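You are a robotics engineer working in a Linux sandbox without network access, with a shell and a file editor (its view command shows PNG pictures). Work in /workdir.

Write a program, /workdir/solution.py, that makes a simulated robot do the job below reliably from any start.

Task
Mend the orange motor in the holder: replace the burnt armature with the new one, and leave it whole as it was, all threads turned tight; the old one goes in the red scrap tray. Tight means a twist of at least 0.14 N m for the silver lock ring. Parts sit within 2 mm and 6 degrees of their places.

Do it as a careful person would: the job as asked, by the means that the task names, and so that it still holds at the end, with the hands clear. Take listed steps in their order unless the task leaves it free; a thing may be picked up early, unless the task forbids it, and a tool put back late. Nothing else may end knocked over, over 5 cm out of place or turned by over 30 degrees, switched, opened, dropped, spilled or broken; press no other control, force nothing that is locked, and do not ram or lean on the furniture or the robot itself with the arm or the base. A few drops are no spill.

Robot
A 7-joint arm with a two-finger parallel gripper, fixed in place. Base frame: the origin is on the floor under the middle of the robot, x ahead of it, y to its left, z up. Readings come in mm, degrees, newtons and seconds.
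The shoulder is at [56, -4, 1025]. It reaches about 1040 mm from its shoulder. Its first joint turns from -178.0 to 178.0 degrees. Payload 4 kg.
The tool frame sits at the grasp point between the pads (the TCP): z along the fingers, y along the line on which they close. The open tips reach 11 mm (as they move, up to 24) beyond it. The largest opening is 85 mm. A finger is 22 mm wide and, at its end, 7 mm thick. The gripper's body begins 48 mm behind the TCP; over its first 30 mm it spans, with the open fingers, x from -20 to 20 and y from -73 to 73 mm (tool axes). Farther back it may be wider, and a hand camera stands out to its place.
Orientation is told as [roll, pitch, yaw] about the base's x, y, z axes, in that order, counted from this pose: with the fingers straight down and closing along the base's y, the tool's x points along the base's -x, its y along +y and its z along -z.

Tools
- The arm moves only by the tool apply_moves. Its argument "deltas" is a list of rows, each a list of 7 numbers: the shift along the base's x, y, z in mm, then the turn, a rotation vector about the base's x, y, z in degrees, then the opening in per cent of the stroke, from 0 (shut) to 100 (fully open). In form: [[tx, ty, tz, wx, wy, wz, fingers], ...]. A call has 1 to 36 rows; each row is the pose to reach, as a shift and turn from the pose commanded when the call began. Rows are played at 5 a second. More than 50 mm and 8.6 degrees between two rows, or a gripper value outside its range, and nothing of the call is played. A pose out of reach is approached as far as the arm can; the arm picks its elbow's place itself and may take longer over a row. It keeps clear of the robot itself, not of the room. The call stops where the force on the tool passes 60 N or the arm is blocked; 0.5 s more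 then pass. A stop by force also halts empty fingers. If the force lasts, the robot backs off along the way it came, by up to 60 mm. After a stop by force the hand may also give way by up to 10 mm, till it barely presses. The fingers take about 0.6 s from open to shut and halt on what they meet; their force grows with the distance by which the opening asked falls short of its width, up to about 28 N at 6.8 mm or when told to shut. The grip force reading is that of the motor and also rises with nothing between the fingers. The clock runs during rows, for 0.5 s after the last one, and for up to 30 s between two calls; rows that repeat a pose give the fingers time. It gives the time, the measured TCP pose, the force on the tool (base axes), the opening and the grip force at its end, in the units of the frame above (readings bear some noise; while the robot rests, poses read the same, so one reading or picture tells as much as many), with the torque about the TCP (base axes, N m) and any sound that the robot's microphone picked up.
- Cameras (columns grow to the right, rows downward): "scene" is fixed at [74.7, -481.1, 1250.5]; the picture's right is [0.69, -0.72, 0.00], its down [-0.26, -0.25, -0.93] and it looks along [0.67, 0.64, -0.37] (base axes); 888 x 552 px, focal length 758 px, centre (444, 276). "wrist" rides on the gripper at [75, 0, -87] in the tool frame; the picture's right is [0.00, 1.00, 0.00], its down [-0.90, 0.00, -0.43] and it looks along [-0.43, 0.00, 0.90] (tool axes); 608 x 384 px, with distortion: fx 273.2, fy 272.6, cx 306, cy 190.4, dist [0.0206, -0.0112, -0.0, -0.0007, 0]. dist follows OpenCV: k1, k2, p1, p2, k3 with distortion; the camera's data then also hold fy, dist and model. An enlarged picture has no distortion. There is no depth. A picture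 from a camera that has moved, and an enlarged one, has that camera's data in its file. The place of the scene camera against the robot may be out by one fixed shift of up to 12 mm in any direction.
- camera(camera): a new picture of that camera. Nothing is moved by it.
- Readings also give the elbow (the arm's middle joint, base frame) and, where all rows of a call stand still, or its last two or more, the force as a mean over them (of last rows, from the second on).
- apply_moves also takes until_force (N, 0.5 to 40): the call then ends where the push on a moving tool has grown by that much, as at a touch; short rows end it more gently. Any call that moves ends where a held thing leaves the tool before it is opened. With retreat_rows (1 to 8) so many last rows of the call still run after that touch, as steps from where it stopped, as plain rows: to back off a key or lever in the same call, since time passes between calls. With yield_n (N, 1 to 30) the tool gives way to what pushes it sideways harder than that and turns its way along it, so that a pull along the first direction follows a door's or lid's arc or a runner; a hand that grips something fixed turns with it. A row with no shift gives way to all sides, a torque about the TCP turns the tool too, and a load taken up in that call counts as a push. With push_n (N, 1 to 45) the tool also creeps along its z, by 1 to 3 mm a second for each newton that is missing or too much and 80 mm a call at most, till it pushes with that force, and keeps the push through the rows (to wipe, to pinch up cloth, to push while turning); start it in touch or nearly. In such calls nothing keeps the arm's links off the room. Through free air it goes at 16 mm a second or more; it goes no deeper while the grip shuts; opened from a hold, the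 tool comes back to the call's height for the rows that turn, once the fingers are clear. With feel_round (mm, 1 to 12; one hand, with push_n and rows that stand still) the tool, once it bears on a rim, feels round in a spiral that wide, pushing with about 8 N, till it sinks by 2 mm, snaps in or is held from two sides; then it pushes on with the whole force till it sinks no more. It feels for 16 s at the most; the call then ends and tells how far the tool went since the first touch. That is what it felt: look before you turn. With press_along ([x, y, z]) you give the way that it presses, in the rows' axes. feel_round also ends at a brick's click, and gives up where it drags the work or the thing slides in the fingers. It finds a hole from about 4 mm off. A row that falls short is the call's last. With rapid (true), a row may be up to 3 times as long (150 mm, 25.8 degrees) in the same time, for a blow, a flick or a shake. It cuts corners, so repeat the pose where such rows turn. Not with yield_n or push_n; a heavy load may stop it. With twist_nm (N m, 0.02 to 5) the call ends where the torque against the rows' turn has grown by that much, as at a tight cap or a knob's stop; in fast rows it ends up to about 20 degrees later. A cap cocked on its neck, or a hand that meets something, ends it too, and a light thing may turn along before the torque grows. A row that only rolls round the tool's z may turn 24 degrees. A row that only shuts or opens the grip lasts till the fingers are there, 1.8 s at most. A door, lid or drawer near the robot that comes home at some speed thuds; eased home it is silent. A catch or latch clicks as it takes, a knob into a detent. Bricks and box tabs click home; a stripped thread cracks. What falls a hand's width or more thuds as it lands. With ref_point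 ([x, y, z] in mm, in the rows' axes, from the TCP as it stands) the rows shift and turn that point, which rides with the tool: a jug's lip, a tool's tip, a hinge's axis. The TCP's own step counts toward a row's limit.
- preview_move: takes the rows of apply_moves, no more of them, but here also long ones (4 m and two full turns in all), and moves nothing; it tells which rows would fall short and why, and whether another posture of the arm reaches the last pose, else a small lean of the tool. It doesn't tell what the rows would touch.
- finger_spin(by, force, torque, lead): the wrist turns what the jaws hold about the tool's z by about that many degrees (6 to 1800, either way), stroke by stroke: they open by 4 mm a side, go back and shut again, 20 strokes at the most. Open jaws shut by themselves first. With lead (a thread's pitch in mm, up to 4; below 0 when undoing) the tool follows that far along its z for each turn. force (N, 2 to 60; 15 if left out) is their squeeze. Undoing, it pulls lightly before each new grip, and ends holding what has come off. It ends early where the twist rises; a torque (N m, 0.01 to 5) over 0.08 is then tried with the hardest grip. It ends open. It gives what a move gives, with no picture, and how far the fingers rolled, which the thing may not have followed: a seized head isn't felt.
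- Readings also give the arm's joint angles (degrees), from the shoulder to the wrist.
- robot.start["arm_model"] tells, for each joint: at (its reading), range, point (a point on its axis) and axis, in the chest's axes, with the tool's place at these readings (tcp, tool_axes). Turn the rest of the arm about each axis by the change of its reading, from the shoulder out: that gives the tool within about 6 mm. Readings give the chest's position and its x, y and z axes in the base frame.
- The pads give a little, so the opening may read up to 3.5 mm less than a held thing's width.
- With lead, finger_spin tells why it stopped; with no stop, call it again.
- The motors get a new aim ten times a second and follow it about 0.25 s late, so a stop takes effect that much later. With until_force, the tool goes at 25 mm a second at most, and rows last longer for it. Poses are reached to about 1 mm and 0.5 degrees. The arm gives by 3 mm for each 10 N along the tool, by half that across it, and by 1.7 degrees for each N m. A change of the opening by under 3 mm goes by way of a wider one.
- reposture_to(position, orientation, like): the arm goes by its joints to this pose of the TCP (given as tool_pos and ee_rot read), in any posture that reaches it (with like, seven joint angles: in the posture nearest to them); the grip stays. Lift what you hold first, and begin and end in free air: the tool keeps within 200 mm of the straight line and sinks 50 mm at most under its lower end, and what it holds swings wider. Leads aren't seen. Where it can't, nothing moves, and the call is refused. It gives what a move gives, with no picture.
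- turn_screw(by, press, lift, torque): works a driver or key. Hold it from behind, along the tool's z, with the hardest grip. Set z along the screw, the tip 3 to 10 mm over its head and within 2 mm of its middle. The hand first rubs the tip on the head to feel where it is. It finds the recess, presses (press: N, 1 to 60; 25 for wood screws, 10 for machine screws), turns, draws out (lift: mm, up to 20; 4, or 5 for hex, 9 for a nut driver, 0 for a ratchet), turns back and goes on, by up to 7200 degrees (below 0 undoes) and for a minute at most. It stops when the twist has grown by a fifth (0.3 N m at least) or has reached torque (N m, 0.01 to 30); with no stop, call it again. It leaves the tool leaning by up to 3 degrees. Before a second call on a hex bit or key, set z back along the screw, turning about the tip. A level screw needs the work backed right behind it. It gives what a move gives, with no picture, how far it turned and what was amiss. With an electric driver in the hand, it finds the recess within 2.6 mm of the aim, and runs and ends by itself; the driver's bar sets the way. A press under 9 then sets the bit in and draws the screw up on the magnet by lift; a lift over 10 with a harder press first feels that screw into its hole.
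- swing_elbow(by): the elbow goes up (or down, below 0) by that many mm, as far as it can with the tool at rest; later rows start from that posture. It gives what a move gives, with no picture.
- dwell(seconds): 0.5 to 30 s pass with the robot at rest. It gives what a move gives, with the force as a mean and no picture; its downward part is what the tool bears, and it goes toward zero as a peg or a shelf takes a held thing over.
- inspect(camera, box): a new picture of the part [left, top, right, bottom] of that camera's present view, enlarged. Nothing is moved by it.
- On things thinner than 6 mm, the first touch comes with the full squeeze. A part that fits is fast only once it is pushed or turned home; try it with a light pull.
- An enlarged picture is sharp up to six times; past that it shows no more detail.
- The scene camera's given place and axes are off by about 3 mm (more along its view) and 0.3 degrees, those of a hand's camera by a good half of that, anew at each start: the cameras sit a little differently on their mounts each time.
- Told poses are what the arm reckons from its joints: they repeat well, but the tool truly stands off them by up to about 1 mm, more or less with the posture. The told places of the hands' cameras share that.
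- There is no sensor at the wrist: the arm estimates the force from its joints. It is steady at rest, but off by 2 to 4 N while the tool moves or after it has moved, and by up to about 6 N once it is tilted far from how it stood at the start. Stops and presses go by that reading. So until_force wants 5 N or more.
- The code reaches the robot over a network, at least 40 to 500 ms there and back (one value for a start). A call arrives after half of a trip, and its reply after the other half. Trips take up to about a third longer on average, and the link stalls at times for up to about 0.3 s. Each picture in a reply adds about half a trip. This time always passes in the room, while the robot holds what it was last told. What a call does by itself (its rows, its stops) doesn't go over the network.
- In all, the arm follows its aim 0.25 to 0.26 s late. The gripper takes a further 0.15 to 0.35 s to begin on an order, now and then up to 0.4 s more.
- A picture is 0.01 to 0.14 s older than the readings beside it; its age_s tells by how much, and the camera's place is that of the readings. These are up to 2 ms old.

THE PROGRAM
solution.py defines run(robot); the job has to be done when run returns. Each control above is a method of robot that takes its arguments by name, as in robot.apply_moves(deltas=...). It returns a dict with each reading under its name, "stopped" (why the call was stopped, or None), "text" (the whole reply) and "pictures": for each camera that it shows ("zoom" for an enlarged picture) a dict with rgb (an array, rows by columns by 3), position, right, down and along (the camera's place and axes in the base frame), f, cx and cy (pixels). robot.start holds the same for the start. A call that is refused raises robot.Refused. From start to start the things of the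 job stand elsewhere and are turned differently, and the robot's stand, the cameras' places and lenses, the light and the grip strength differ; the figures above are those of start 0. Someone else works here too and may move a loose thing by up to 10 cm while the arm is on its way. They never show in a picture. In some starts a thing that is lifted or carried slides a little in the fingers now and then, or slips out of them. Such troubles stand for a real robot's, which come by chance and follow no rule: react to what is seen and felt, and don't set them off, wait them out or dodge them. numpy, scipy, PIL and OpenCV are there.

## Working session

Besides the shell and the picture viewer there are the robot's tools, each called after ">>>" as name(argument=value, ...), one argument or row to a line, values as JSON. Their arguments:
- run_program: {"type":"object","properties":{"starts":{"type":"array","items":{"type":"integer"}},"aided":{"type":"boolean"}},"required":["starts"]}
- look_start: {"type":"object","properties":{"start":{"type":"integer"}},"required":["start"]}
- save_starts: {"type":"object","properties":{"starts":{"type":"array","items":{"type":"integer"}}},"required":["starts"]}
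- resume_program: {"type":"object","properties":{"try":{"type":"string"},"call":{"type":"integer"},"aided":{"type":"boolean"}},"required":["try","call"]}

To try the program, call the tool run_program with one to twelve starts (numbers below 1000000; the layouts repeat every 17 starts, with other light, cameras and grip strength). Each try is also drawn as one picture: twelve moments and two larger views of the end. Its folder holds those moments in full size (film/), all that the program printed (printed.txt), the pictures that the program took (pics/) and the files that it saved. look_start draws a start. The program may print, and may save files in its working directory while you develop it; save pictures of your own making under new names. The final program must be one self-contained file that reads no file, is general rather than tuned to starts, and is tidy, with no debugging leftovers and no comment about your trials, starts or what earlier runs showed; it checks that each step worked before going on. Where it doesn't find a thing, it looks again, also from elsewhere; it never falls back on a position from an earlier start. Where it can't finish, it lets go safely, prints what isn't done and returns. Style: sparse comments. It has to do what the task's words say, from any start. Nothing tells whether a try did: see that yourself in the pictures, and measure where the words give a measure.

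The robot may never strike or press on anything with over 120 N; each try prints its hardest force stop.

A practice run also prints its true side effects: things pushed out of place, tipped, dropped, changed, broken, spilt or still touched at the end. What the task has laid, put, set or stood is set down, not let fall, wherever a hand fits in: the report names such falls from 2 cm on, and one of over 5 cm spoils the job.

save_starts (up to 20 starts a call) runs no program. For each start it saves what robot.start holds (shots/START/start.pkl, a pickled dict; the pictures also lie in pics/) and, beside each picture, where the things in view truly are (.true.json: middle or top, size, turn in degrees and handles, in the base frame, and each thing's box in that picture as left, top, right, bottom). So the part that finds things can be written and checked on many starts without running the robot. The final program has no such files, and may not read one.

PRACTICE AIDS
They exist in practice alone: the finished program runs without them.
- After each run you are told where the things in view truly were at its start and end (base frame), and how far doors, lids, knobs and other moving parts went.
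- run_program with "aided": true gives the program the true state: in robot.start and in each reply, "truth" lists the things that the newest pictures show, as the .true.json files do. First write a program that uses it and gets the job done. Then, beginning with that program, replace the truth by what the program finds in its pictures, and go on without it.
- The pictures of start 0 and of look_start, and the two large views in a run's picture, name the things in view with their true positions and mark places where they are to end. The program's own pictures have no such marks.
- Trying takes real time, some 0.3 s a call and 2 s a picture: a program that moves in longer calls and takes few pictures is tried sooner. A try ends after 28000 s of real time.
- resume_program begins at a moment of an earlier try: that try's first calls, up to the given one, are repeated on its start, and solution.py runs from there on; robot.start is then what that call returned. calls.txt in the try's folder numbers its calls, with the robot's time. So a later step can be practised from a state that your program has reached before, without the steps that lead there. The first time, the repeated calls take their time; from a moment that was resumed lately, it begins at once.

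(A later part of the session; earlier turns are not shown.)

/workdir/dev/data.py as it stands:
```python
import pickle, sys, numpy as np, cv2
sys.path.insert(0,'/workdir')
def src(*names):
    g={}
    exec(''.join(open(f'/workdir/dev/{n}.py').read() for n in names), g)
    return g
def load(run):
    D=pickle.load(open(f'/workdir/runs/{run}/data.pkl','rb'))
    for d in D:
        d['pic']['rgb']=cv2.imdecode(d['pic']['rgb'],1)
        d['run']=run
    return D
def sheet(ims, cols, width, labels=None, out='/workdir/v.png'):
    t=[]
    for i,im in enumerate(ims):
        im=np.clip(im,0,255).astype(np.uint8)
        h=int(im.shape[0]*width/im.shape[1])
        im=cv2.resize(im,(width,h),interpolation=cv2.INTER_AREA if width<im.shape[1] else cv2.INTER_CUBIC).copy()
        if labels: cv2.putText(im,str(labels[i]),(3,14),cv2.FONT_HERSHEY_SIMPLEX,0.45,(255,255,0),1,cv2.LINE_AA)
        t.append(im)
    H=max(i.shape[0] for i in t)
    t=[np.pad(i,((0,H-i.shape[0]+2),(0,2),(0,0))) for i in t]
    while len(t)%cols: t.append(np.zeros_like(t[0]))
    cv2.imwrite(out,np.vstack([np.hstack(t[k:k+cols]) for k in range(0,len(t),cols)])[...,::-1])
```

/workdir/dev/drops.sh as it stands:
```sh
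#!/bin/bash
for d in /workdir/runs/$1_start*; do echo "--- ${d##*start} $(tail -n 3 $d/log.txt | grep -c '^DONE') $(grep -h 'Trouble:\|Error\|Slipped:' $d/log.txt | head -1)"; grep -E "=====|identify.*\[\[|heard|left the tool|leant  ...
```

```bash
cd /workdir && cat dev/fallen.py dev/x4.py dev/parts.py; cat dev/lg.sh
```

```text
def attitudes(part, on_motor):
    """Axes for each way in which the part can come to rest."""
    tilts = {SPACER: range(0, 91, 15), PLATE: range(0, 51, 10)}.get(part, range(0, 181, 10))
    if part in ROTORS:
        tilts = range(0, 46, 4) if on_motor else range(54, 127, 12)
    step = 4 if part in ROTORS else tilts.step
    return [Rot.from_euler('yz', [tilt, towards], degrees=True).as_matrix() for tilt in tilts
            for towards in np.linspace(0, 360, 1 + int(360 / step * np.sin(np.radians(tilt))), endpoint=False)]


def fit_fallen(views, part, near, reach, on_motor):
    """The foot and axis of a part that may lie in any way, on or over the level of near, and how well two views match it."""
    first, half, doubt = views[0], part.height / 2, 0.3 * part.clear
    scale = first.K[0, 0] / first.depth(near)
    coarse, fine = ([Edges(view, max(1.3, blur * scale)) for view in views] for blur in (0.7, 0.25))
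    shifts = grid((reach, 1.1), (reach, 1.1)) * scale
    guesses = []
    for axes in attitudes(part, on_motor):
        above = near[2] - part.lowest(-half * axes[:, 2], axes[:, 2])
        points, along = outline(part, -half * axes[:, 2], axes, first.eye - at(near, above))
        for z in (above, above + 15):
            middle = first.on_level(first.project(near), z)
            merit = (coarse[0].match_shifted(middle + points, along, shifts) - doubt).sum(-1)
            middle = first.on_level(first.project(middle) + shifts[merit.argmax()], z)
            line = first.on_level(np.tile(first.project(middle), (16, 1)), z + np.linspace(-3, 12, 16)[:, None] - 5 * (z > above))
            shape, way = outline(part, -half * axes[:, 2], axes, views[1].eye - middle)
            second = (coarse[1].match(line[:, None] + shape, way) - doubt).sum(-1)
            guesses.append((merit.max() + second.max(), line[second.argmax()], axes))

    def refine(middle, axes):
        for edges in (coarse, fine):
            shapes = [outline(part, -half * UP, np.eye(3), axes.T @ (view.eye - middle)) for view in views]

            def pose(q):
                return middle + q[:3], axes @ Rot.from_rotvec([*q[3:], 0], degrees=True).as_matrix()

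            def match(q):
                centre, turned = pose(q)
                return np.concatenate([e.match(centre + points @ turned.T, along @ turned.T) for e, (points, along) in zip(edges, shapes)])

            simplex = np.vstack([np.zeros(5), np.diag([0.6, 0.6, 1.5, 4.0, 4.0])])
            q = minimize(lambda q: -match(q).sum(), np.zeros(5), method='Nelder-Mead', options={'initial_simplex': simplex, 'xatol': 0.05, 'fatol': 0.05}).x
            found, (middle, axes) = match(q), pose(q)
        foot = middle - half * axes[:, 2]
        sunk = max(0.0, near[2] - 2.5 - part.lowest(foot, axes[:, 2]))
        return (found - doubt).sum() - 10 * sunk, foot, axes[:, 2], found.mean()

    kept = []
    for _, middle, axes in sorted(guesses, key=lambda g: -g[0]):
        if len(kept) < 8 and all(axes[:, 2] @ a[:, 2] < 0.9 or gap(middle, m) > 4 for m, a in kept):
            kept.append((middle, axes))
    return max((refine(*guess) for guess in kept), key=lambda r: r[0])[1:]


def own_colour(view, part, foot, axis):
    """How much of the part's outline, and of a band round it, has the part's colour."""
    points, _ = outline(part, foot, Rot.align_vectors([axis], [UP])[0].as_matrix(), view.eye)
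    corners = cv2.convexHull(np.round(view.project(points)).astype(np.int32))
    inside = cv2.fillConvexPoly(np.zeros(view.rgb.shape[:2], np.uint8), corners, 1) > 0
    away = cv2.distanceTransform((~inside).astype(np.uint8), cv2.DIST_L2, 3) * view.depth(foot) / view.K[0, 0]
    own = coloured(view.rgb, part.colour)
    return [own[mask].sum() / (mask.sum() + 1) for mask in (inside, (away > 1) & (away < 5))]


def identify(views, part, near, reach, on_motor):
    """The foot and axis of the part, if these two views show it."""
    foot, axis, match = fit_fallen(views, part, near, reach, on_motor)
    inside, around = max(own_colour(view, part, foot, axis) for view in views)
    if match < (0.8 if part in ROTORS else 0.7) * part.clear or inside < (0.1 if part is NEW else 0.28) or part is SPACER and around > 0.15:
        return None
    if part is PLATE:
        # The disc looks alike from both sides, but for the towers.
        middle = views[0].project(foot + axis * part.waist + grid((9, 1.0), (9, 1.0)) @ views[0].axes[:2])
        towers = np.mean(coloured(views[0].sample(middle), 'brass')) > 0.08
        if towers != (axis @ (views[0].eye - foot) > 0):
            foot, axis = foot + 2 * part.waist * axis, -axis
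    if part in ROTORS and abs(axis[2]) < 0.1:
        level = at(heading(bearing(axis)), 0)
        foot, axis = foot + (axis - level) * part.height / 2, level
    return foot, axis


def changed(plan, before):
    """The cells of a plan that look different in an earlier one."""
    now, old = (cv2.blur(np.dstack([0.5 * np.log(p.rgb[..., 1] + 5), *hues(p.rgb)]), (3, 3)) for p in (plan, before))
    near = np.ones((7, 7))
    return (np.maximum(now - cv2.dilate(old, near), cv2.erode(old, near) - now).max(-1) > 0.16) | ~before.seen


def standing_lean(axis):
    """The lean of the hand at which a part with this axis in the tool frame is upright."""
    return np.degrees(np.arctan2(axis[0], -axis[2]))


def resting_lean(part, axis):
    """The lean for setting it down: near enough to upright to settle so, or else on its side."""
    wanted = standing_lean(axis)
    lean = np.clip(wanted, *LEANS)
    if abs(wanted - lean) > (8 if part in ROTORS else 45) and part not in (PLATE, RING):
        return np.clip(wanted - np.copysign(90, wanted), *LEANS)
    return lean


def side_grip(part, foot, axis, yaw, lean, width):
    """The tool's position for a grip on a fallen part that keeps the tips off the bench, now and when it is set down."""
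    R = posture(yaw, lean)
    later = R @ posture(yaw, resting_lean(part, R.T @ axis)).T @ UP
    across, deep = (grid((9, 0.5), (6, 0.5)) + [0, 8]).T
    tips = foot + axis * part.waist - across[:, None] * R[:, 0] + deep[:, None] * R[:, 2]
    corners = tips + np.array([-11, 11])[:, None, None] * R[:, 0]
    merit = np.minimum(np.minimum(11 - abs(across), deep), 6) + 0.05 * deep
    merit += 6 * np.minimum(corners[..., 2].min(0) - part.lowest(foot, axis) - 1.3, 0)
    merit += 0.7 * np.minimum((corners @ later).min(0) - part.lowest(foot, axis, later) - (5 if part is PLATE else 1), 0)
    if axis[2] > -0.6:
        merit += 3 * np.minimum(((corners - foot) @ axis).min(0) - min(part.tips, part.waist - 3), 0)
    return tips[merit.argmax()] - tip_reach(width) * R[:, 2], merit.max()


RNG = None
_play = Arm.play


def _dropping_play(self, poses, settled=False, **options):
    global RNG
    job = STATE['job']
    RNG = RNG or np.random.default_rng(int(np.asarray(job.robot.start['pictures']['wrist']['rgb'], int).sum()))
    names = [f.name for f in traceback.extract_stack()]
    if job.held and 'move' in names and 'recover' not in names and len(poses) > 3 and STATE.get("drops", 0) < 4 and RNG.random() < 0.15:
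        STATE['drops'] = STATE.get('drops', 0) + 1
        k = int(RNG.integers(1, len(poses) - 1))
        rows = self.rows((poses + poses[-1:] * 2)[:k + 3])
        for row in rows[k:]:
            row[6] = float((self.width + 8) / 0.85)
        log('===== DROP', job.held, names[names.index('mend') + 1:-2], poses[k][0] - at(job.motor, job.bench))
        self.read(self.robot.apply_moves(deltas=rows))
        self.forget_aim()
        self.grip = (self.width + 2) / 0.85
        return 'the held thing left the tool'
    return _play(self, poses, settled, **options)


Arm.play = _dropping_play


@dataclass(frozen=True)
class Part:
    name: str
    colour: str
    height: float
    seat: float        # its foot above the bench when it sits in the motor
    width: float       # between the pads
    tips: float        # the finger tips above its foot
    waist: float       # where it is gripped when it has fallen over
    clear: float       # how well its outline matches when it is in plain view
    profile: tuple     # (radius, height) round its section
    faint: tuple = ()  # corners of the section that show no edge

    @property
    def radius(self):
        return max(r for r, h in self.profile)

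    def lowest(self, foot, axis, up=UP):
        """The height of the part's lowest point."""
        r, h = np.array([*self.profile, (0.0, self.height)]).T
        return foot @ up + np.min(h * (axis @ up) - r * np.linalg.norm(np.cross(axis, up)))


ROTOR = ((0, 73.3), (1.1, 73.3), (1.6, 72.8), (1.6, 56.4), (3.7, 56.4), (4.05, 47.4), (8.5, 44), (9.5, 40.2), (11.5, 40.2),
         (11.5, 20.4), (9, 20.4), (7, 15), (1.6, 14), (1.6, 0), (0, 0))
RING = Part('lock ring', 'grey', 10.4, 75.0, 44.1, 1.2, 5.2, 0.68,
            ((15.45, 10.4), (21.7, 10.3), (21.8, 0), (17.9, 0), (17.9, 8.4), (15.45, 8.8)))
BELL = Part('end bell', 'blue', 22.5, 80.0, 30.1, 3.5, 11.0, 0.8,
            ((1.8, 22.5), (5.07, 22.5), (5.07, 20.5), (13.45, 20.5), (14.9, 18.9), (15, 2), (17.5, 1.9), (17.5, 0),
             (13, 0), (13, 16), (1.8, 16)), (2, 5))
SPACER = Part('spacer', 'pale', 8.0, 88.0, 12.1, 1.2, 4.2, 0.73,
              ((1.8, 6.85), (2.9, 8), (5.62, 8), (6, 7.6), (6, 0.4), (5.62, 0), (2.9, 0), (1.8, 1.15)))
PLATE = Part('brush plate', 'green', 10.3, 77.4, 22.7, 3.6, 1.6, 0.75, ((4.4, 2.65), (14.7, 2.65), (14.7, 0.6), (4.4, 0.6)))
BURNT = Part('burnt armature', 'dark', 73.3, 32.0, 7.7, 48.8, 53.0, 0.4, ROTOR, (0, 3, 6, 10, 11, 14))
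NEW = Part('new armature', 'copper', 73.3, 32.0, 7.7, 48.8, 53.0, 0.47, ROTOR, (0, 3, 6, 10, 11, 14))
ROTORS = (BURNT, NEW)
#!/bin/bash
# lg.sh RUN FROM TO : compact log
sed -e 's/apply_moves/mv/' -e 's/ t=[0-9.]*//' -e 's/\(mv\|camera\|inspect\|preview_move\) \([a-z_]*\(<[a-z_]*\)\?\)[a-z_<]*/\2/' -e 's/ F=\[[^,]*, [^,]*, \([^]]*\)\]/ Fz=\1/' -e 's/, /,/g' -e 's/out of reach,approached as far as the arm can/OOR/' /workdir/runs/$1/log.txt | grep -v 'every row is in reach' | awk -v a=${2:-0} -v b=${3:-9999} '/^[0-9]/{n=$1} n>=a&&n<=b' | cut -c1-${4:-200}
```

```bash
cd /workdir && dev/drops.sh 029 150 | sed -n '/--- 27/,$p'; tail -n 40 runs/029_start27/log.txt | cut -c1-220; ls runs/029_start27
```

```text
--- 27 0 <run_path>.Trouble: the spacer is not to be found
===== DROP spacer [remove,park,travel,move] [-75.04,-41.65,146.55]
83 travel<park<remove [spacer] pos=[287.7,-493.0,906.5] w=19.9 !! heard: thud HELD spacer [-1.8,27.2,142.6] tilt 180
   > identify [spacer] [[275.04,-518.28,761.63],[0.01,-0.01,1.0]]
===== DROP brush plate [install,fit_in,move] [0.57,0.41,136.03]
===== DROP spacer [install,fit_in,travel,move] [-25.97,-18.69,146.55]
184 travel<fit_in<install [spacer] pos=[369.9,-448.1,906.9] w=19.9 !! heard: thud HELD spacer [-12.9,146.7,141.6] tilt 20
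   > identify [spacer] [[238.71,-506.89,760.1],[0.0,-0.02,1.0]]
===== DROP spacer [install,fit_in,travel,rise,move] [-139.05,-64.44,90.6]
   > identify [spacer] [[188.66,-588.48,783.52],[0.65,-0.74,-0.17]]
242 close_on<take_fallen<recover<install [spacer] pos=[185.5,-585.3,809.8] w=24.0 !! stopped in row 6: TOUCH
   > identify [spacer] [[189.18,-588.71,783.96],[0.67,-0.74,-0.11]]
251 close_on<take_fallen<recover<install [spacer] pos=[187.1,-587.0,810.1] w=24.0 !! stopped in row 6: TOUCH
   > identify [spacer] [[189.08,-588.76,783.34],[0.65,-0.75,-0.13]]
260 close_on<take_fallen<recover<install [spacer] pos=[187.2,-587.0,810.4] w=24.0 !! stopped in row 6: TOUCH
   > identify [spacer] [[189.17,-588.86,784.02],[0.65,-0.75,-0.13]]
269 close_on<take_fallen<recover<install [spacer] pos=[187.8,-587.6,810.4] w=24.0 !! stopped in row 6: TOUCH
   > identify [spacer] [[189.16,-589.15,783.73],[0.67,-0.73,-0.14]]
   > identify [spacer] [[189.53,-589.85,784.96],[0.66,-0.74,-0.1]]
   > identify [spacer] [[189.34,-590.4,784.42],[0.68,-0.72,-0.13]]
337 travel<hover_by<examine<search<recover<install [spacer] pos=[687.1,-210.7,916.2] w=40.4 MOVED leaflet [734.0,-230.0,893.0] yaw -119.0 tilt 0
339 examine<search<recover<install [spacer] pos=[708.7,-220.9,918.9] w=40.4 !! out of reach,approached as far as the arm can: row 2 (row 2: joint 4 at
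367 t= inspect examine<search<recover<install [spacer]
   > fit_fallen ['spacer'] [[232.57, -539.9, 779.34], [0.74, 0.67, -0.02], 0.39]
   > identify ['spacer'] None
368 t=839.9 apply_moves travel<hover_by<examine<search<recover<install [spacer] pos=[390.3, -389.1, 915.4] rot=[0.0, 12.1, 130.9] F=[-0.5, -0.2, -1.6] w=40.0 q=[-18, 32, 48, 100, -35, 49, 31]
369 t= inspect examine<search<recover<install [spacer]
370 t=841.6 apply_moves examine<search<recover<install [spacer] pos=[356.4, -418.3, 915.3] rot=[0.0, 12.1, 130.9] F=[0.1, -0.1, -0.8] w=40.0 q=[-25, 32, 47, 99, -35, 50, 37]
371 t= inspect examine<search<recover<install [spacer]
   > fit_fallen ['spacer'] [[399.71, -408.51, 766.51], [0.7, 0.69, 0.19], 0.47]
   > identify ['spacer'] None
372 t=846.2 apply_moves travel<hover_by<examine<search<recover<install [spacer] pos=[368.5, -378.4, 914.8] rot=[-0.2, 12.1, 130.0] F=[1.1, 0.1, 0.5] w=40.0 q=[-18, 30, 48, 104, -34, 47, 32]
373 t= inspect examine<search<recover<install [spacer]
374 t=847.9 apply_moves examine<search<recover<install [spacer] pos=[403.2, -349.5, 915.4] rot=[-0.2, 12.1, 130.0] F=[0.2, -0.8, -1.0] w=40.0 q=[-11, 31, 51, 104, -34, 48, 26]
375 t= inspect examine<search<recover<install [spacer]
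   > fit_fallen ['spacer'] [[399.19, -409.08, 763.84], [0.71, 0.7, -0.03], 0.49]
   > identify ['spacer'] None
376 t=854.4 apply_moves travel<hover_by<examine<search<recover<install [spacer] pos=[142.8, -605.5, 914.7] rot=[0.2, 11.8, 98.4] F=[1.5, 0.0, -0.1] w=40.0 q=[-56, 46, 52, 78, -42, 63, 30]
377 t= inspect examine<search<recover<install [spacer]
378 t=856.1 apply_moves examine<search<recover<install [spacer] pos=[188.3, -599.5, 915.4] rot=[0.2, 11.8, 98.4] F=[-1.6, 1.3, -1.0] w=40.0 q=[-51, 46, 52, 77, -41, 62, 24]
379 t= inspect examine<search<recover<install [spacer]
   > fit_fallen ['spacer'] [[163.36, -644.01, 781.52], [-0.74, -0.67, -0.05], 0.36]
   > identify ['spacer'] None
FAILED Traceback (most recent call last):
  File "solution.py", line 1566, in run
    globals().get('dev_main', Job.mend)(job, todo)
    ~~~~~~~~~~~~~~~~~~~~~~~~~~~~~~~~~~~^^^^^^^^^^^
  File "solution.py", line 1418, in mend
    step()
    ~~~~^^
  File "solution.py", line 1381, in install
    self.recover(part)
    ~~~~~~~~~~~~^^^^^^
  File "solution.py", line 1299, in recover
    foot, axis = near is not None and self.examine(part, at(near, self.bench)) or self.search(part)
                                                                                  ~~~~~~~~~~~^^^^^^
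  File "solution.py", line 1292, in search
    raise Trouble(f'the {part.name} is not to be found')
<run_path>.Trouble: the spacer is not to be found

380 t= camera  [spacer]
381 t=860.6 apply_moves back_off [spacer] pos=[187.9, -599.2, 930.4] rot=[0.2, 11.8, 98.4] F=[-1.7, 0.3, -1.7] w=40.0 q=[-50, 46, 53, 76, -41, 65, 24]
calls.txt
data.pkl
film
film.png
log.txt
pics
printed.txt
snap.pkl
solution.py
```

```bash
cd /workdir && dev/lg.sh 029_start27 225 275 230 | head -90; grep -n "MOVED" runs/029_start27/log.txt | cut -c1-260
```

```text
225 examine<search [spacer] pos=[430.1,-572.2,915.4] rot=[-0.1,11.9,119.4] Fz=-0.6 w=40.0 q=[-44,50,30,58,-26,65,10]
226 examine<search [spacer]
   > fit_fallen ['spacer'] [[407.11,-606.85,776.82],[0.7,-0.69,-0.15],0.36]
   > identify ['spacer'] None
227 travel<hover_by [spacer] pos=[354.3,-409.9,915.3] rot=[0.0,11.9,126.4] Fz=-0.5 w=40.0 q=[-34,28,29,100,-21,45,19]
228 examine<search [spacer]
229 examine<search [spacer] pos=[391.0,-384.0,915.1] rot=[0.0,11.9,126.4] Fz=-0.3 w=40.0 q=[-27,28,32,100,-21,45,14]
230 examine<search [spacer]
   > fit_fallen ['spacer'] [[384.62,-442.57,847.45],[-0.66,0.75,0.07],0.57]
   > identify ['spacer'] None
231 travel<hover_by [spacer] pos=[367.5,-410.8,915.2] rot=[0.1,11.9,127.3] Fz=-1.5 w=40.0 q=[-33,29,30,99,-22,46,20]
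232 examine<search [spacer]
233 examine<search [spacer] pos=[403.0,-383.3,915.0] rot=[0.1,11.9,127.3] Fz=-1.3 w=40.0 q=[-27,29,31,98,-20,45,13]
234 examine<search [spacer]
   > fit_fallen ['spacer'] [[380.99,-427.99,783.47],[-0.7,-0.71,0.13],0.45]
   > identify ['spacer'] None
235 travel<hover_by [spacer] pos=[195.9,-555.0,915.3] rot=[0.2,11.9,104.5] Fz=-0.8 w=40.0 q=[-56,37,34,87,-27,52,22]
236 examine<search [spacer]
237 examine<search [spacer] pos=[239.3,-544.2,915.4] rot=[0.2,11.8,104.5] Fz=-1.8 w=40.0 q=[-50,37,35,86,-26,52,16]
238 examine<search [spacer]
   > fit_fallen ['spacer'] [[188.66,-588.48,783.52],[0.65,-0.74,-0.17],0.59]
   > identify ['spacer'] [[188.66,-588.48,783.52],[0.65,-0.74,-0.17]]
   > best_reachable [] [[185.51,-584.92,804.0],-48.51,0]
240 travel<take_fallen [spacer] pos=[185.7,-584.9,915.2] rot=[0.0,0.0,-48.6] Fz=-2.2 w=24.0 q=[-51,57,67,64,-51,87,-121]
241 close_on<take_fallen [spacer] pos=[185.7,-585.1,818.7] rot=[0.1,0.1,-48.6] Fz=-0.7 w=24.0 q=[-51,64,64,71,-56,77,-117]
242 close_on<take_fallen [spacer] pos=[185.5,-585.3,809.8] rot=[0.1,-0.2,-48.5] Fz=0.5 w=24.0 q=[-51,64,63,71,-56,76,-117] !! stopped in row 6: TOUCH
243 rise<travel [spacer] pos=[185.6,-585.7,914.9] rot=[0.1,-0.2,-48.5] Fz=-1.0 w=24.0 q=[-52,57,66,64,-50,86,-121]
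244 travel<hover_by [spacer] pos=[180.5,-550.1,915.0] rot=[0.0,11.8,102.8] Fz=0.6 w=40.0 q=[-57,36,34,88,-27,52,22]
245 examine<recover [spacer]
246 examine<recover [spacer] pos=[223.2,-539.8,914.5] rot=[0.0,11.7,102.8] Fz=-1.3 w=40.0 q=[-51,36,36,88,-27,52,17]
247 examine<recover [spacer]
   > fit_fallen ['spacer'] [[189.18,-588.71,783.96],[0.67,-0.74,-0.11],0.56]
   > identify ['spacer'] [[189.18,-588.71,783.96],[0.67,-0.74,-0.11]]
   > best_reachable [] [[186.01,-585.21,803.18],132.24,0]
249 travel<take_fallen [spacer] pos=[186.0,-585.5,914.3] rot=[-0.1,-0.1,132.2] Fz=-0.6 w=24.0 q=[-65,47,28,63,-21,75,43]
250 close_on<take_fallen [spacer] pos=[186.6,-585.9,817.4] rot=[-0.1,-0.1,132.2] Fz=-0.1 w=24.0 q=[-66,53,25,70,-23,62,45]
251 close_on<take_fallen [spacer] pos=[187.1,-587.0,810.1] rot=[-0.2,0.4,132.3] Fz=1.9 w=24.0 q=[-66,53,25,70,-23,61,45] !! stopped in row 6: TOUCH
252 rise<travel [spacer] pos=[186.4,-587.0,915.5] rot=[-0.1,0.3,132.3] Fz=-2.9 w=24.0 q=[-66,47,26,63,-20,74,42]
253 travel<hover_by [spacer] pos=[181.5,-551.6,915.1] rot=[-0.2,12.2,102.6] Fz=-1.2 w=40.0 q=[-58,35,33,88,-26,51,21]
254 examine<recover [spacer]
255 examine<recover [spacer] pos=[225.1,-541.1,914.9] rot=[-0.2,12.1,102.6] Fz=-1.5 w=40.0 q=[-52,36,34,88,-25,51,16]
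256 examine<recover [spacer]
   > fit_fallen ['spacer'] [[189.08,-588.76,783.34],[0.65,-0.75,-0.13],0.58]
   > identify ['spacer'] [[189.08,-588.76,783.34],[0.65,-0.75,-0.13]]
   > best_reachable [] [[185.99,-585.18,802.99],-49.24,0]
258 travel<take_fallen [spacer] pos=[187.0,-586.9,915.0] rot=[-0.2,0.2,-49.1] Fz=-1.7 w=24.0 q=[-52,57,65,63,-49,86,-123]
259 close_on<take_fallen [spacer] pos=[186.9,-586.3,817.3] rot=[-0.2,0.2,-49.1] Fz=0.4 w=24.0 q=[-51,63,62,70,-54,76,-119]
260 close_on<take_fallen [spacer] pos=[187.2,-587.0,810.4] rot=[-0.1,-0.1,-49.1] Fz=1.8 w=24.0 q=[-51,64,62,71,-55,75,-118] !! stopped in row 6: TOUCH
261 rise<travel [spacer] pos=[186.9,-586.5,915.2] rot=[-0.2,0.0,-49.1] Fz=-0.8 w=24.0 q=[-52,56,64,64,-49,85,-123]
262 travel<hover_by [spacer] pos=[181.2,-551.7,914.6] rot=[-0.1,11.9,103.2] Fz=-0.7 w=40.0 q=[-58,35,32,88,-25,51,21]
263 examine<recover [spacer]
264 examine<recover [spacer] pos=[225.2,-541.4,914.8] rot=[-0.1,11.9,103.2] Fz=-2.0 w=40.0 q=[-53,36,32,88,-24,51,15]
265 examine<recover [spacer]
   > fit_fallen ['spacer'] [[189.17,-588.86,784.02],[0.65,-0.75,-0.13],0.57]
   > identify ['spacer'] [[189.17,-588.86,784.02],[0.65,-0.75,-0.13]]
   > best_reachable [] [[186.07,-585.29,803.65],130.93,0]
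267 travel<take_fallen [spacer] pos=[186.7,-586.7,914.6] rot=[-0.1,-0.2,130.9] Fz=0.2 w=24.0 q=[-66,47,26,62,-20,75,41]
268 close_on<take_fallen [spacer] pos=[186.2,-587.0,817.8] rot=[-0.1,-0.2,130.9] Fz=-0.6 w=24.0 q=[-66,53,24,69,-21,62,43]
269 close_on<take_fallen [spacer] pos=[187.8,-587.6,810.4] rot=[-0.2,0.3,131.0] Fz=1.6 w=24.0 q=[-67,53,23,70,-22,61,43] !! stopped in row 6: TOUCH
270 rise<travel [spacer] pos=[187.6,-587.4,915.3] rot=[-0.1,0.3,131.0] Fz=0.6 w=24.0 q=[-67,47,25,63,-19,74,40]
271 travel<hover_by [spacer] pos=[182.0,-552.8,914.6] rot=[-0.4,12.2,102.9] Fz=-0.5 w=40.0 q=[-59,35,31,88,-25,51,21]
272 examine<recover [spacer]
273 examine<recover [spacer] pos=[226.4,-542.1,914.5] rot=[0.1,12.1,103.1] Fz=0.1 w=40.0 q=[-53,36,32,88,-24,51,14]
274 examine<recover [spacer]
   > fit_fallen ['spacer'] [[189.16,-589.15,783.73],[0.67,-0.73,-0.14],0.59]
   > identify ['spacer'] [[189.16,-589.15,783.73],[0.67,-0.73,-0.14]]
   > best_reachable [] [[185.98,-585.64,803.84],-47.81,0]
1:0 t=0.0 start  [None] pos=[31.4, -374.8, 1120.5] rot=[0.0, 0.0, 0.0] F=[0.0, 0.0, 0.0] w=85.2 q=[-92, 8, 3, 84, 0, 88, -85] MOVED new armature [441.0, -504.0, 802.0] yaw -109.0 tilt 0 MOVED end bell [378.0, -442.0, 851.0] yaw -135.0 tilt 0 MOVED lock ring [3
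2:1 t=5.4 apply_moves travel<overlook<find_motor [None] pos=[298.4, -338.1, 1052.2] rot=[0.0, 25.0, 126.0] F=[0.7, 0.7, -0.9] w=85.2 q=[-69, -1, -13, 112, -1, 44, 2] MOVED block [441.0, -504.0, 770.0] yaw -101.0 tilt 0 MOVED leaflet [655.0, -164.0, 893.0] yaw 
11:10 t= inspect calibrate [None] MOVED burnt armature [378.0, -442.0, 829.0] yaw -135.0 tilt 0
13:12 t= inspect calibrate [None] MOVED spacer [378.0, -442.0, 852.0] yaw -135.0 tilt 0
49:41 t=128.7 finger_spin undo_ring [lock ring] pos=[378.4, -442.0, 857.1] rot=[-0.8, -0.1, -43.4] F=[-1.4, -0.1, -1.0] w=64.8 q=[-75, 48, -39, 80, 33, 63, 166] !! fingers rolled: -730.0 | strokes: 5 MOVED lock ring [378.0, -442.0, 842.0] yaw -125.0 tilt 0
50:42 t=165.5 finger_spin undo_ring [lock ring] pos=[377.1, -441.6, 864.6] rot=[-0.5, 0.1, -43.8] F=[-0.7, -0.8, -0.5] w=43.9 q=[-74, 47, -38, 80, 31, 63, 168] !! fingers rolled: -360.0 | strokes: 3 | stopped: it has come off its thread and is still held MOVED
67:52 t=190.5 apply_moves let_go<park<remove [lock ring] pos=[338.4, -542.6, 782.5] rot=[0.2, 1.3, 66.4] F=[1.3, 0.3, 0.1] w=57.6 q=[-52, 56, 22, 69, -20, 58, -38] MOVED lock ring [338.0, -543.0, 765.0] yaw -16.0 tilt 0
86:66 t= camera spot_is_bare<park<remove [end bell] MOVED brush plate [378.0, -442.0, 843.0] yaw -135.0 tilt 0
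181:133 t=337.4 apply_moves scrap<discard [burnt armature] pos=[222.0, -571.5, 801.4] rot=[-0.3, 42.3, 41.9] F=[-0.2, -0.9, -1.2] w=24.4 q=[-21, 70, 64, 89, -26, 37, -64] MOVED burnt armature [204.0, -588.0, 775.0] yaw 132.0 tilt 90
255:185 t=437.8 apply_moves travel<see_in_motor<install [spacer] pos=[377.3, -443.2, 908.0] rot=[-0.2, 0.0, 125.8] F=[-0.6, 0.7, -0.5] w=28.1 q=[96, -48, 126, 79, 39, 72, -26] MOVED spacer [239.0, -506.0, 764.0] yaw -103.0 tilt 0
466:337 t=782.0 apply_moves travel<hover_by<examine<search<recover<install [spacer] pos=[687.1, -210.7, 916.2] rot=[0.1, 30.3, 64.2] F=[-3.8, -0.8, 1.4] w=40.4 q=[5, 70, 61, 27, -26, 98, -94] MOVED leaflet [734.0, -230.0, 893.0] yaw -119.0 tilt 0
468:339 t=783.7 apply_moves examine<search<recover<install [spacer] pos=[708.7, -220.9, 918.9] rot=[-0.9, 29.7, 63.8] F=[-5.5, -0.6, 5.4] w=40.4 q=[-5, 76, 69, 3, -38, 110, -100] !! out of reach, approached as far as the arm can: row 2 (row 2: joint 4 at its e
```

View /workdir/runs/029_start27/film.png

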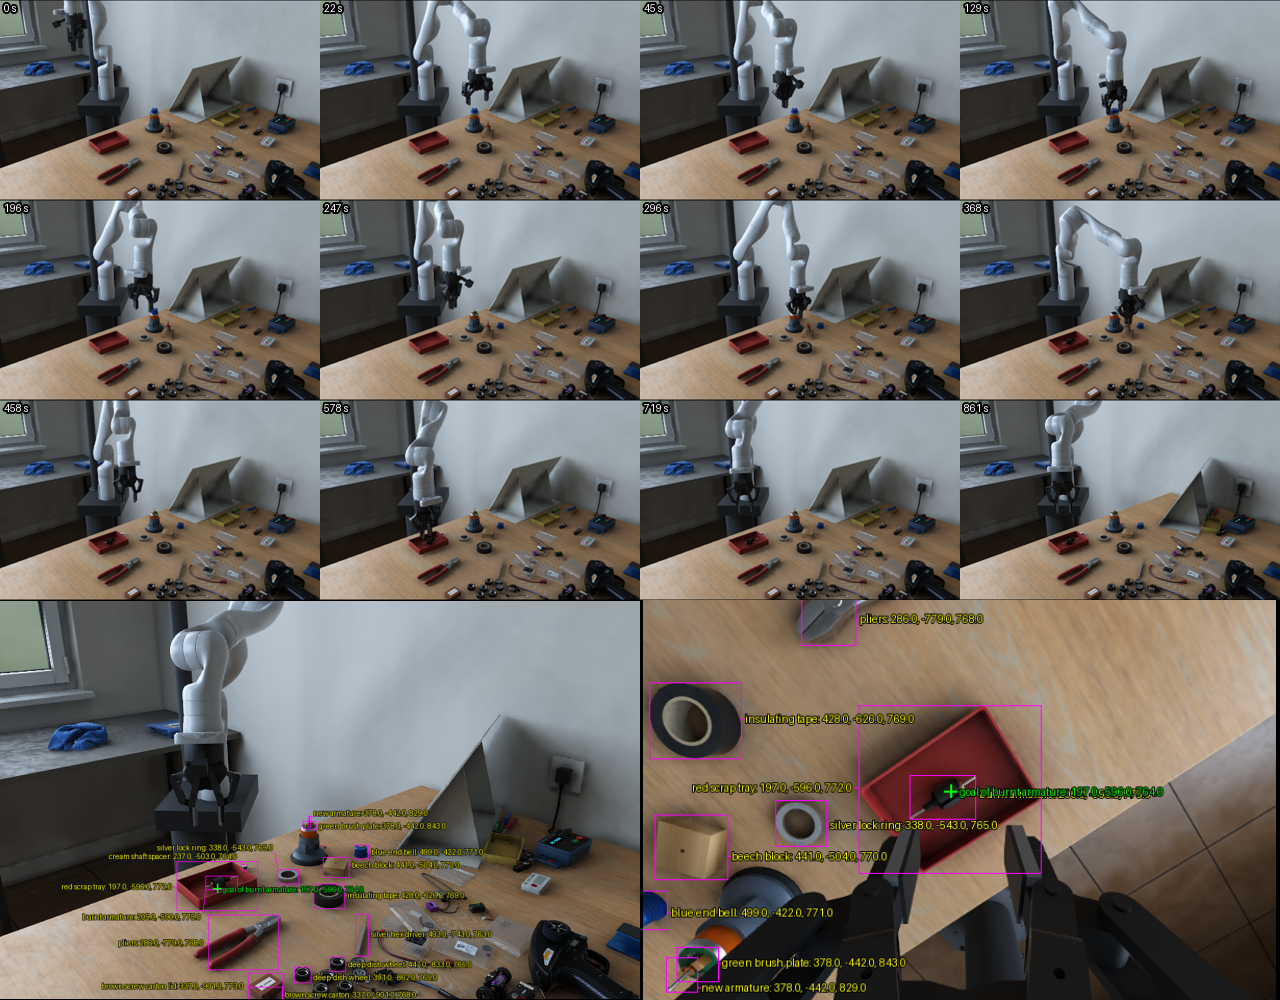

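```bash
cd /workdir && grep -n "clues" runs/029_start27/log.txt | cut -c1-700; dev/lg.sh 029_start27 205 224 200; dev/lg.sh 029_start27 326 340 200; cat dev/t_spot2.py dev/dbg.py dev/h.py
```

```text
126:   > clues ['spacer'] [[274.55, -518.1, 759.87], [275.05, -518.1, 759.87], [378.05, -442.6, 831.87], [421.55, -623.6, 759.87], [421.55, -624.1, 759.87], [391.05, -442.6, 759.87], [339.05, -543.6, 759.87], [339.55, -543.1, 759.87]]
268:   > clues ['spacer'] [[238.55, -507.1, 759.87], [239.05, -507.6, 759.87], [421.55, -622.1, 759.87], [378.05, -442.6, 831.87], [391.05, -442.6, 759.87], [203.05, -593.6, 759.87], [207.05, -592.1, 759.87], [339.05, -543.1, 759.87], [340.55, -543.1, 759.87]]
303:   > clues ['spacer'] [[239.55, -502.1, 759.87], [236.55, -503.1, 759.87], [411.05, -629.6, 759.87], [378.05, -442.6, 831.87], [391.55, -442.6, 759.87], [205.55, -593.6, 759.87], [205.55, -592.1, 759.87], [339.05, -543.6, 759.87], [340.55, -543.1, 759.87]]
427:   > clues ['spacer'] [[239.55, -502.6, 759.87], [405.55, -634.1, 759.87], [237.05, -504.1, 759.87], [438.05, -610.1, 759.87], [378.05, -442.6, 831.87], [391.05, -442.6, 759.87], [206.55, -596.6, 759.87], [205.55, -594.6, 759.87], [339.05, -544.1, 759.87], [340.55, -542.6, 759.87]]
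462:   > clues ['spacer'] [[649.05, -290.6, 759.87], [378.05, -442.6, 831.87], [399.55, -468.6, 759.87], [670.05, -348.6, 759.87], [405.05, -463.1, 759.87], [224.55, -637.6, 759.87], [201.05, -592.1, 759.87], [339.55, -542.6, 759.87], [338.05, -543.1, 759.87]]
498:   > clues ['spacer'] [[236.55, -503.6, 759.87], [378.05, -442.6, 831.87], [455.05, -421.1, 759.87], [254.55, -546.1, 759.87], [416.55, -419.1, 759.87], [394.05, -409.1, 759.87], [149.05, -645.1, 759.87], [150.05, -641.6, 759.87], [206.05, -591.6, 759.87], [209.05, -589.6, 759.87], [341.05, -542.6, 759.87], [341.55, -542.1, 759.87]]
205 close_on<take_from_bench [spacer] pos=[239.4,-507.0,785.6] rot=[-0.2,0.0,49.9] Fz=0.0 w=28.8 q=[-52,50,33,87,-32,52,-34]
206 close_on<take_from_bench [spacer] pos=[239.4,-507.0,785.7] rot=[-0.2,0.0,49.9] Fz=0.4 w=12.0 q=[-52,50,33,87,-32,52,-34]
207 take_from_bench<install [spacer] pos=[239.5,-507.2,806.0] rot=[-0.2,0.0,49.9] Fz=-1.4 w=12.0 q=[-51,49,34,86,-31,54,-35] HELD spacer [-0.5,-0.2,22.0] tilt 0
===== DROP spacer ['install','fit_in','travel','rise','move'] [-139.05,-64.44,90.6]
208 rise<travel [spacer] pos=[239.0,-507.1,873.1] rot=[0.2,0.0,49.8] Fz=-0.3 w=19.6 q=[-50,44,37,82,-27,63,-38] HELD spacer [-1.8,3.8,109.1] tilt 0
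209 rise<travel [spacer] pos=[239.0,-506.5,915.4] rot=[0.2,0.1,49.8] Fz=-1.0 w=22.1 q=[-50,41,38,79,-25,69,-40]
210 travel<see_in_motor [spacer] pos=[378.3,-442.6,915.6] rot=[-0.3,0.2,126.4] Fz=0.9 w=28.1 q=[-44,38,18,77,-13,66,10]
211 travel<see_in_motor [spacer] pos=[377.8,-442.6,894.5] rot=[0.1,0.0,126.4] Fz=-0.5 w=28.1 q=[-44,40,18,79,-13,63,10]
212 see_in_motor<install [spacer]
   > fit_outline ['spacer'] [[378.27,-442.3,844.95],0.09]
213 travel<see_in_motor [spacer] pos=[366.4,-426.7,915.0] rot=[0.1,0.0,126.4] Fz=-1.0 w=28.1 q=[-44,36,18,82,-12,64,10]
214 see_in_motor<install [spacer]
   > fit_outline ['spacer'] [[378.5,-442.6,845.77],0.18]
   > see_in_motor ['spacer'] None
215 travel<overlook [spacer] pos=[316.5,-326.0,1052.0] rot=[-0.2,25.0,126.3] Fz=-1.5 w=85.2 q=[-31,-2,19,113,2,44,-4]
216 overlook<survey [spacer]
217 travel<overlook [spacer] pos=[212.5,-402.7,1051.7] rot=[-0.2,25.0,126.3] Fz=-1.6 w=85.2 q=[-43,1,34,110,-14,47,31]
218 overlook<survey [spacer]
   > clues ['spacer'] [[239.55,-502.1,759.87],[236.55,-503.1,759.87],[411.05,-629.6,759.87],[378.05,-442.6,831.87],[391.55,-442.6,759.87],[205.55,-593.6,759.87],[205.55,-592.1,759.87],[339.05,-543.6,7
219 travel<hover_by [spacer] pos=[225.4,-464.4,914.8] rot=[0.2,12.1,110.5] Fz=-2.0 w=40.0 q=[-47,27,34,103,-23,44,22]
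220 examine<search [spacer]
221 examine<search [spacer] pos=[268.0,-448.6,915.4] rot=[0.3,12.1,110.5] Fz=-2.3 w=40.0 q=[-40,27,35,103,-22,44,15]
222 examine<search [spacer]
   > fit_fallen ['spacer'] [[237.05,-503.44,760.19],[0.01,-0.01,1.0],0.83]
   > identify ['spacer'] None
223 travel<hover_by [spacer] pos=[390.9,-594.6,914.7] rot=[-0.1,11.8,119.4] Fz=-0.4 w=40.0 q=[-48,50,30,58,-27,65,15]
224 examine<search [spacer]
326 examine<search [spacer]
   > fit_fallen ['spacer'] [[384.62,-442.47,847.74],[-0.66,0.75,0.09],0.59]
   > identify ['spacer'] None
327 travel<hover_by [spacer] pos=[366.9,-411.0,915.2] rot=[0.0,12.0,127.2] Fz=-0.4 w=40.4 q=[-27,31,40,99,-29,48,26]
328 examine<search [spacer]
329 examine<search [spacer] pos=[403.1,-383.6,915.3] rot=[0.0,12.0,127.3] Fz=-1.5 w=40.4 q=[-21,31,40,99,-28,47,19]
330 examine<search [spacer]
   > fit_fallen ['spacer'] [[379.82,-428.01,780.78],[-0.69,-0.7,0.19],0.44]
   > identify ['spacer'] None
331 travel<overlook [spacer] pos=[293.0,-529.9,1051.4] rot=[-0.1,25.1,126.3] Fz=0.3 w=85.2 q=[-43,23,40,86,-31,55,38]
332 overlook<search [spacer]
333 travel<overlook [spacer] pos=[406.3,-446.7,1052.7] rot=[0.0,25.1,126.3] Fz=-1.9 w=85.2 q=[-21,22,44,90,-23,51,17]
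334 overlook<search [spacer]
   > clues ['spacer'] [[649.05,-290.6,759.87],[378.05,-442.6,831.87],[399.55,-468.6,759.87],[670.05,-348.6,759.87],[405.05,-463.1,759.87],[224.55,-637.6,759.87],[201.05,-592.1,759.87],[339.55,-542.6,7
   > detour [472.13,-128.21,915.17]
335 travel<hover_by [spacer] pos=[471.8,-128.5,915.0] rot=[0.1,25.3,126.3] Fz=-1.4 w=85.2 q=[38,23,56,122,-6,25,-37]
336 travel<hover_by [spacer] pos=[472.7,-128.3,915.1] rot=[0.0,30.3,64.3] Fz=0.8 w=85.2 q=[41,51,72,96,-20,66,-85]
337 travel<hover_by [spacer] pos=[687.1,-210.7,916.2] rot=[0.1,30.3,64.2] Fz=1.4 w=40.4 q=[5,70,61,27,-26,98,-94] MOVED leaflet [734.0,-230.0,893.0] yaw -119.0 tilt 0
338 examine<search [spacer]
339 examine<search [spacer] pos=[708.7,-220.9,918.9] rot=[-0.9,29.7,63.8] Fz=5.4 w=40.4 q=[-5,76,69,3,-38,110,-100] !! OOR: row 2 (row 2: joint 4 at its end (1 is at the shoulder); short by 24.0 mm an
340 examine<search [spacer]
   > fit_fallen ['spacer'] [[667.29,-274.88,790.55],[0.88,-0.48,-0.01],0.61]
   > identify ['spacer'] None
   > detour [442.23,-128.67,915.17]
import sys; sys.path.insert(0,'/workdir/dev')
from data import *
g=src('head','arm','view','fit','parts','edges','fallen','bench','calib','job'); globals().update(g)
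run,n=sys.argv[1],int(sys.argv[2])
D=load(run); snap=pickle.load(open(f'runs/{run}/snap.pkl','rb'))[n]
PARTS = {p.name: p for p in (RING, BELL, SPACER, PLATE, NEW, BURNT)}
job=Job.__new__(Job)
for k in ('motor', 'bench', 'mount', 'gains', 'tray', 'foot', 'axis', 'plate_turn', 'plate_heading'): setattr(job,k,snap[k])
job.held=PARTS[snap['held']]; job.places={PARTS[k]:v for k,v in snap['places'].items()}
views=[View(d['pic'],d['mount'],d['gains']) for d in D if d['where'].startswith('overlook<survey') and d['n']<=n]
job.map=BenchMap(views[-2:][::-1],job.motor,job.bench); job.note_places()
radius=job.held.radius; lean=0; opening=job.held.width+18
xy = grid((340, 10.0), (340, 10.0)) + job.motor
reach = np.linalg.norm(xy - SHOULDER[:2], axis=1)
xy = xy[(reach < 699) & (reach > 380) & (job.map.look_up(job.map.edge, xy) > radius + 30)]
foot = np.column_stack([xy, np.full(len(xy), job.bench)])
own = job.map.room(foot[:, None], job.posts()) - radius
foot=foot[own>6]; print(len(xy),len(foot))
for turn in range(-120,121,30):
    yaw=outward_yaw(job.motor)+turn
    pos=foot+job.rest_pose(np.zeros(3),yaw,lean)
    hand=job.hand_room(pos,yaw,lean,opening)
    print(turn,(hand>5).sum(),hand.max().round(1),in_reach(pos,yaw,lean).sum(),in_reach(pos*[1,1,0]+job.carry_height()*UP,yaw,lean).sum())
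m=job.map
im=m.plan.rgb.copy()
o=im.copy(); o[m.clutter<0.1]=[255,0,0]; o[m.tall<0.1]=[0,0,255]; o[~m.top]*=0.3
for f in foot: 
    c=((f[:2]-m.plan.origin)/m.plan.cell).astype(int); o[c[1],c[0]]=[0,255,0]
for p,xy in job.places.items():
    c=((xy-m.plan.origin)/m.plan.cell).astype(int); cv2.circle(o,tuple(map(int,c)),int(p.radius/2),(255,255,0),1)
cv2.circle(o,tuple(map(int,(SHOULDER[:2]-m.plan.origin)/2)),350,(255,0,255),1)
sheet([im[::-1],o[::-1]],2,700)


import builtins, pickle, traceback, sys
TRUTH, DATA, STATE, SNAP = {}, [], {}, {}
KEYS = {'silver lock ring': 'lock ring', 'blue end bell': 'end bell', 'cream shaft spacer': 'spacer', 'green brush plate': 'brush plate',
        'burnt armature': 'burnt armature', 'new armature': 'new armature', 'red scrap tray': 'tray', 'beech block': 'block', 'motor leaflet': 'leaflet'}
PARTS = {p.name: p for p in (RING, BELL, SPACER, PLATE, NEW, BURNT)}


def short(x):
    if isinstance(x, (np.ndarray, float)):
        return np.round(x, 2).tolist()
    if isinstance(x, (tuple, list)):
        return [short(y) for y in x]
    return x.name if isinstance(x, Part) else x if isinstance(x, (str, int, bool, dict, np.generic, type(None))) else '_'


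def log(*a):
    with open('log.txt', 'a') as f:
        builtins.print(*[short(x) for x in a], file=f)


def traced(f, name):
    def inner(*a, **k):
        out = f(*a, **k)
        log('   >', name, [x for x in a if isinstance(x, Part)], out)
        return out
    return inner


def snapshot(job):
    return dict(motor=job.motor, bench=job.bench, mount=job.mount, gains=job.gains, tray=job.tray, foot=job.foot, axis=job.axis,
                plate_turn=job.plate_turn, plate_heading=job.plate_heading, held=job.held and job.held.name,
                places={p.name: xy for p, xy in job.places.items()}, todo=len(STATE['todo']), grip=job.arm.grip)


class Spy:
    def __init__(self, robot):
        self._r, self.start, self.Refused, self.n = robot, robot.start, robot.Refused, 0
        if 'wrist' not in (self.start.get('pictures') or {}):
            self.start = dict(self.start, pictures=robot.camera(camera='wrist')['pictures'])
        self.note('start', {}, robot.start)

    def note(self, name, kw, r):
        job = STATE.get('job')
        frames = []
        f = sys._getframe()
        while f:
            if isinstance(f.f_locals.get('self'), Job) and f.f_code.co_name not in ('inner', 'mend', 'move', 'zoom', 'close_up', 'look'):
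                frames.append(f.f_code.co_name)
                if isinstance(f.f_locals.get('part'), Part):
                    STATE['part'] = f.f_locals['part'].name
            f = f.f_back
        where = '<'.join(frames)
        moved = []
        for t in r.get('truth', []):
            k = KEYS.get(t['name'])
            if k and 'centre' in t:
                old = TRUTH.get(k)
                if old is None or np.abs(np.subtract(old['centre'], t['centre'])).max() > 1.5 or abs(old.get('tilt', 0) - t.get('tilt', 0)) > 2:
                    moved.append(k)
                TRUTH[k] = t
        held = job.held.name if job and job.held else None
        line = f"{self.n} t={r.get('clock', '')} {name} {where} [{STATE.get('part')}]"
        if name == 'preview_move':
            line += ' ' + r['text'].replace('\n', ' | ')[:300]
        elif 'tool_pos' in r and name not in ('camera', 'inspect'):
            line += f" pos={r['tool_pos']} rot={r['ee_rot']} F={r['contact_force']} w={r['width']} q={[round(q) for q in r['joint angles']]}"
            skip = ('chest', 'elbow', 'joint', 'clock', 'tool_pos', 'ee_rot', 'contact_force', 'wrist_torque', 'width', 'grip_force', 'mean force')
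            extra = ' | '.join(l for l in r['text'].splitlines() if not l.startswith(skip))
            extra = extra.replace("the force on the tool changed by as much as was asked; the commanded pose now lies on the row's line, as far along as the tool got", 'TOUCH')
            if extra:
                line += ' !! ' + extra
            if held in TRUTH and any(KEYS.get(t['name']) == held for t in r.get('truth', [])):
                R = Rot.from_euler('xyz', r['ee_rot'], degrees=True).as_matrix() @ DOWN
                line += f" HELD {held} {np.round(R.T @ (np.array(TRUTH[held]['centre']) - r['tool_pos']), 1).tolist()} tilt {TRUTH[held].get('tilt')}"
        for k in moved:
            if k != held:
                line += f" MOVED {k} {TRUTH[k]['centre']} yaw {TRUTH[k].get('yaw')} tilt {TRUTH[k].get('tilt')}"
        log(line)
        if job:
            SNAP[self.n] = snapshot(job)
        if name in ('camera', 'inspect') and job:
            pic = dict(next(iter(r['pictures'].values())))
            pic['rgb'] = cv2.imencode('.png', np.asarray(pic['rgb'], np.uint8))[1]
            DATA.append(dict(snapshot(job), n=self.n, where=where, pic=pic, truth=dict(TRUTH), pos=job.arm.pos, R=job.arm.R, width=job.arm.width,
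                             part=STATE.get('part')))

    def __getattr__(self, name):
        def call(**kw):
            r = getattr(self._r, name)(**kw)
            self.n += 1
            self.note(name, kw, r)
            return r
        return call


for _n in ('fit_outline', 'tower_heading', 'solve_mount', 'fit_fallen', 'identify'):
    globals()[_n] = traced(globals()[_n], _n)
for _n in ('see_in_motor', 'lower_to', 'grip_depth', 'free_spot', 'spot_is_bare', 'choose_grasp', 'burnt_is_in_tray', 'clues', 'best_reachable'):
    setattr(Job, _n, traced(getattr(Job, _n), _n))
_detour = Job.detour


def _logged_detour(self, *a):
    via = _detour(self, *a)
    if via is not None:
        log('   > detour', via)
    return via


Job.detour = _logged_detour
_fit_held = fit_held


def fit_held(view, part, foot, axes, pivot):
    f, a, m = _fit_held(view, part, foot, axes, pivot)
    log('   > fit_held', part, 'shift', axes.T @ (f - foot), 'pitch', float(np.degrees(np.arcsin(axes[:, 0] @ a[:, 2]))), 'match', m / part.clear)
    return f, a, m


def run(robot):
    job = STATE['job'] = Job(Spy(robot))
    todo = STATE['todo'] = job.steps()
    try:
        globals().get('dev_main', Job.mend)(job, todo)
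        log('DONE')
    except Exception:
        log('FAILED', traceback.format_exc()[-900:])
        print('FAILED', traceback.format_exc()[-200:])
        try:
            job.look()
            job.back_off()
        except Exception:
            log(traceback.format_exc()[-300:])
    pickle.dump(DATA, open('data.pkl', 'wb'))
    pickle.dump(SNAP, open('snap.pkl', 'wb'))


def restore(job, run, n):
    snap = pickle.load(open(f'/workdir/runs/{run}/snap.pkl', 'rb'))[n]
    for k in ('motor', 'bench', 'mount', 'gains', 'tray', 'foot', 'axis', 'plate_turn', 'plate_heading'):
        setattr(job, k, snap[k])
    job.held = PARTS.get(snap['held'])
    job.places = {PARTS[k]: v for k, v in snap['places'].items()}
    job.arm.grip = snap['grip']
    views = []
    for d in pickle.load(open(f'/workdir/runs/{run}/data.pkl', 'rb')):
        if d['where'].startswith('overlook<survey') and d['n'] <= n:
            views.append(View(dict(d['pic'], rgb=cv2.imdecode(d['pic']['rgb'], 1)), job.mount, job.gains))
    job.first_views, job.map, job.first_joints = views[:2], BenchMap(views[-2:], job.motor, job.bench), job.arm.joints
    job.note_places()
    todo = STATE['todo']
    del todo[:len(todo) - snap['todo']]
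```

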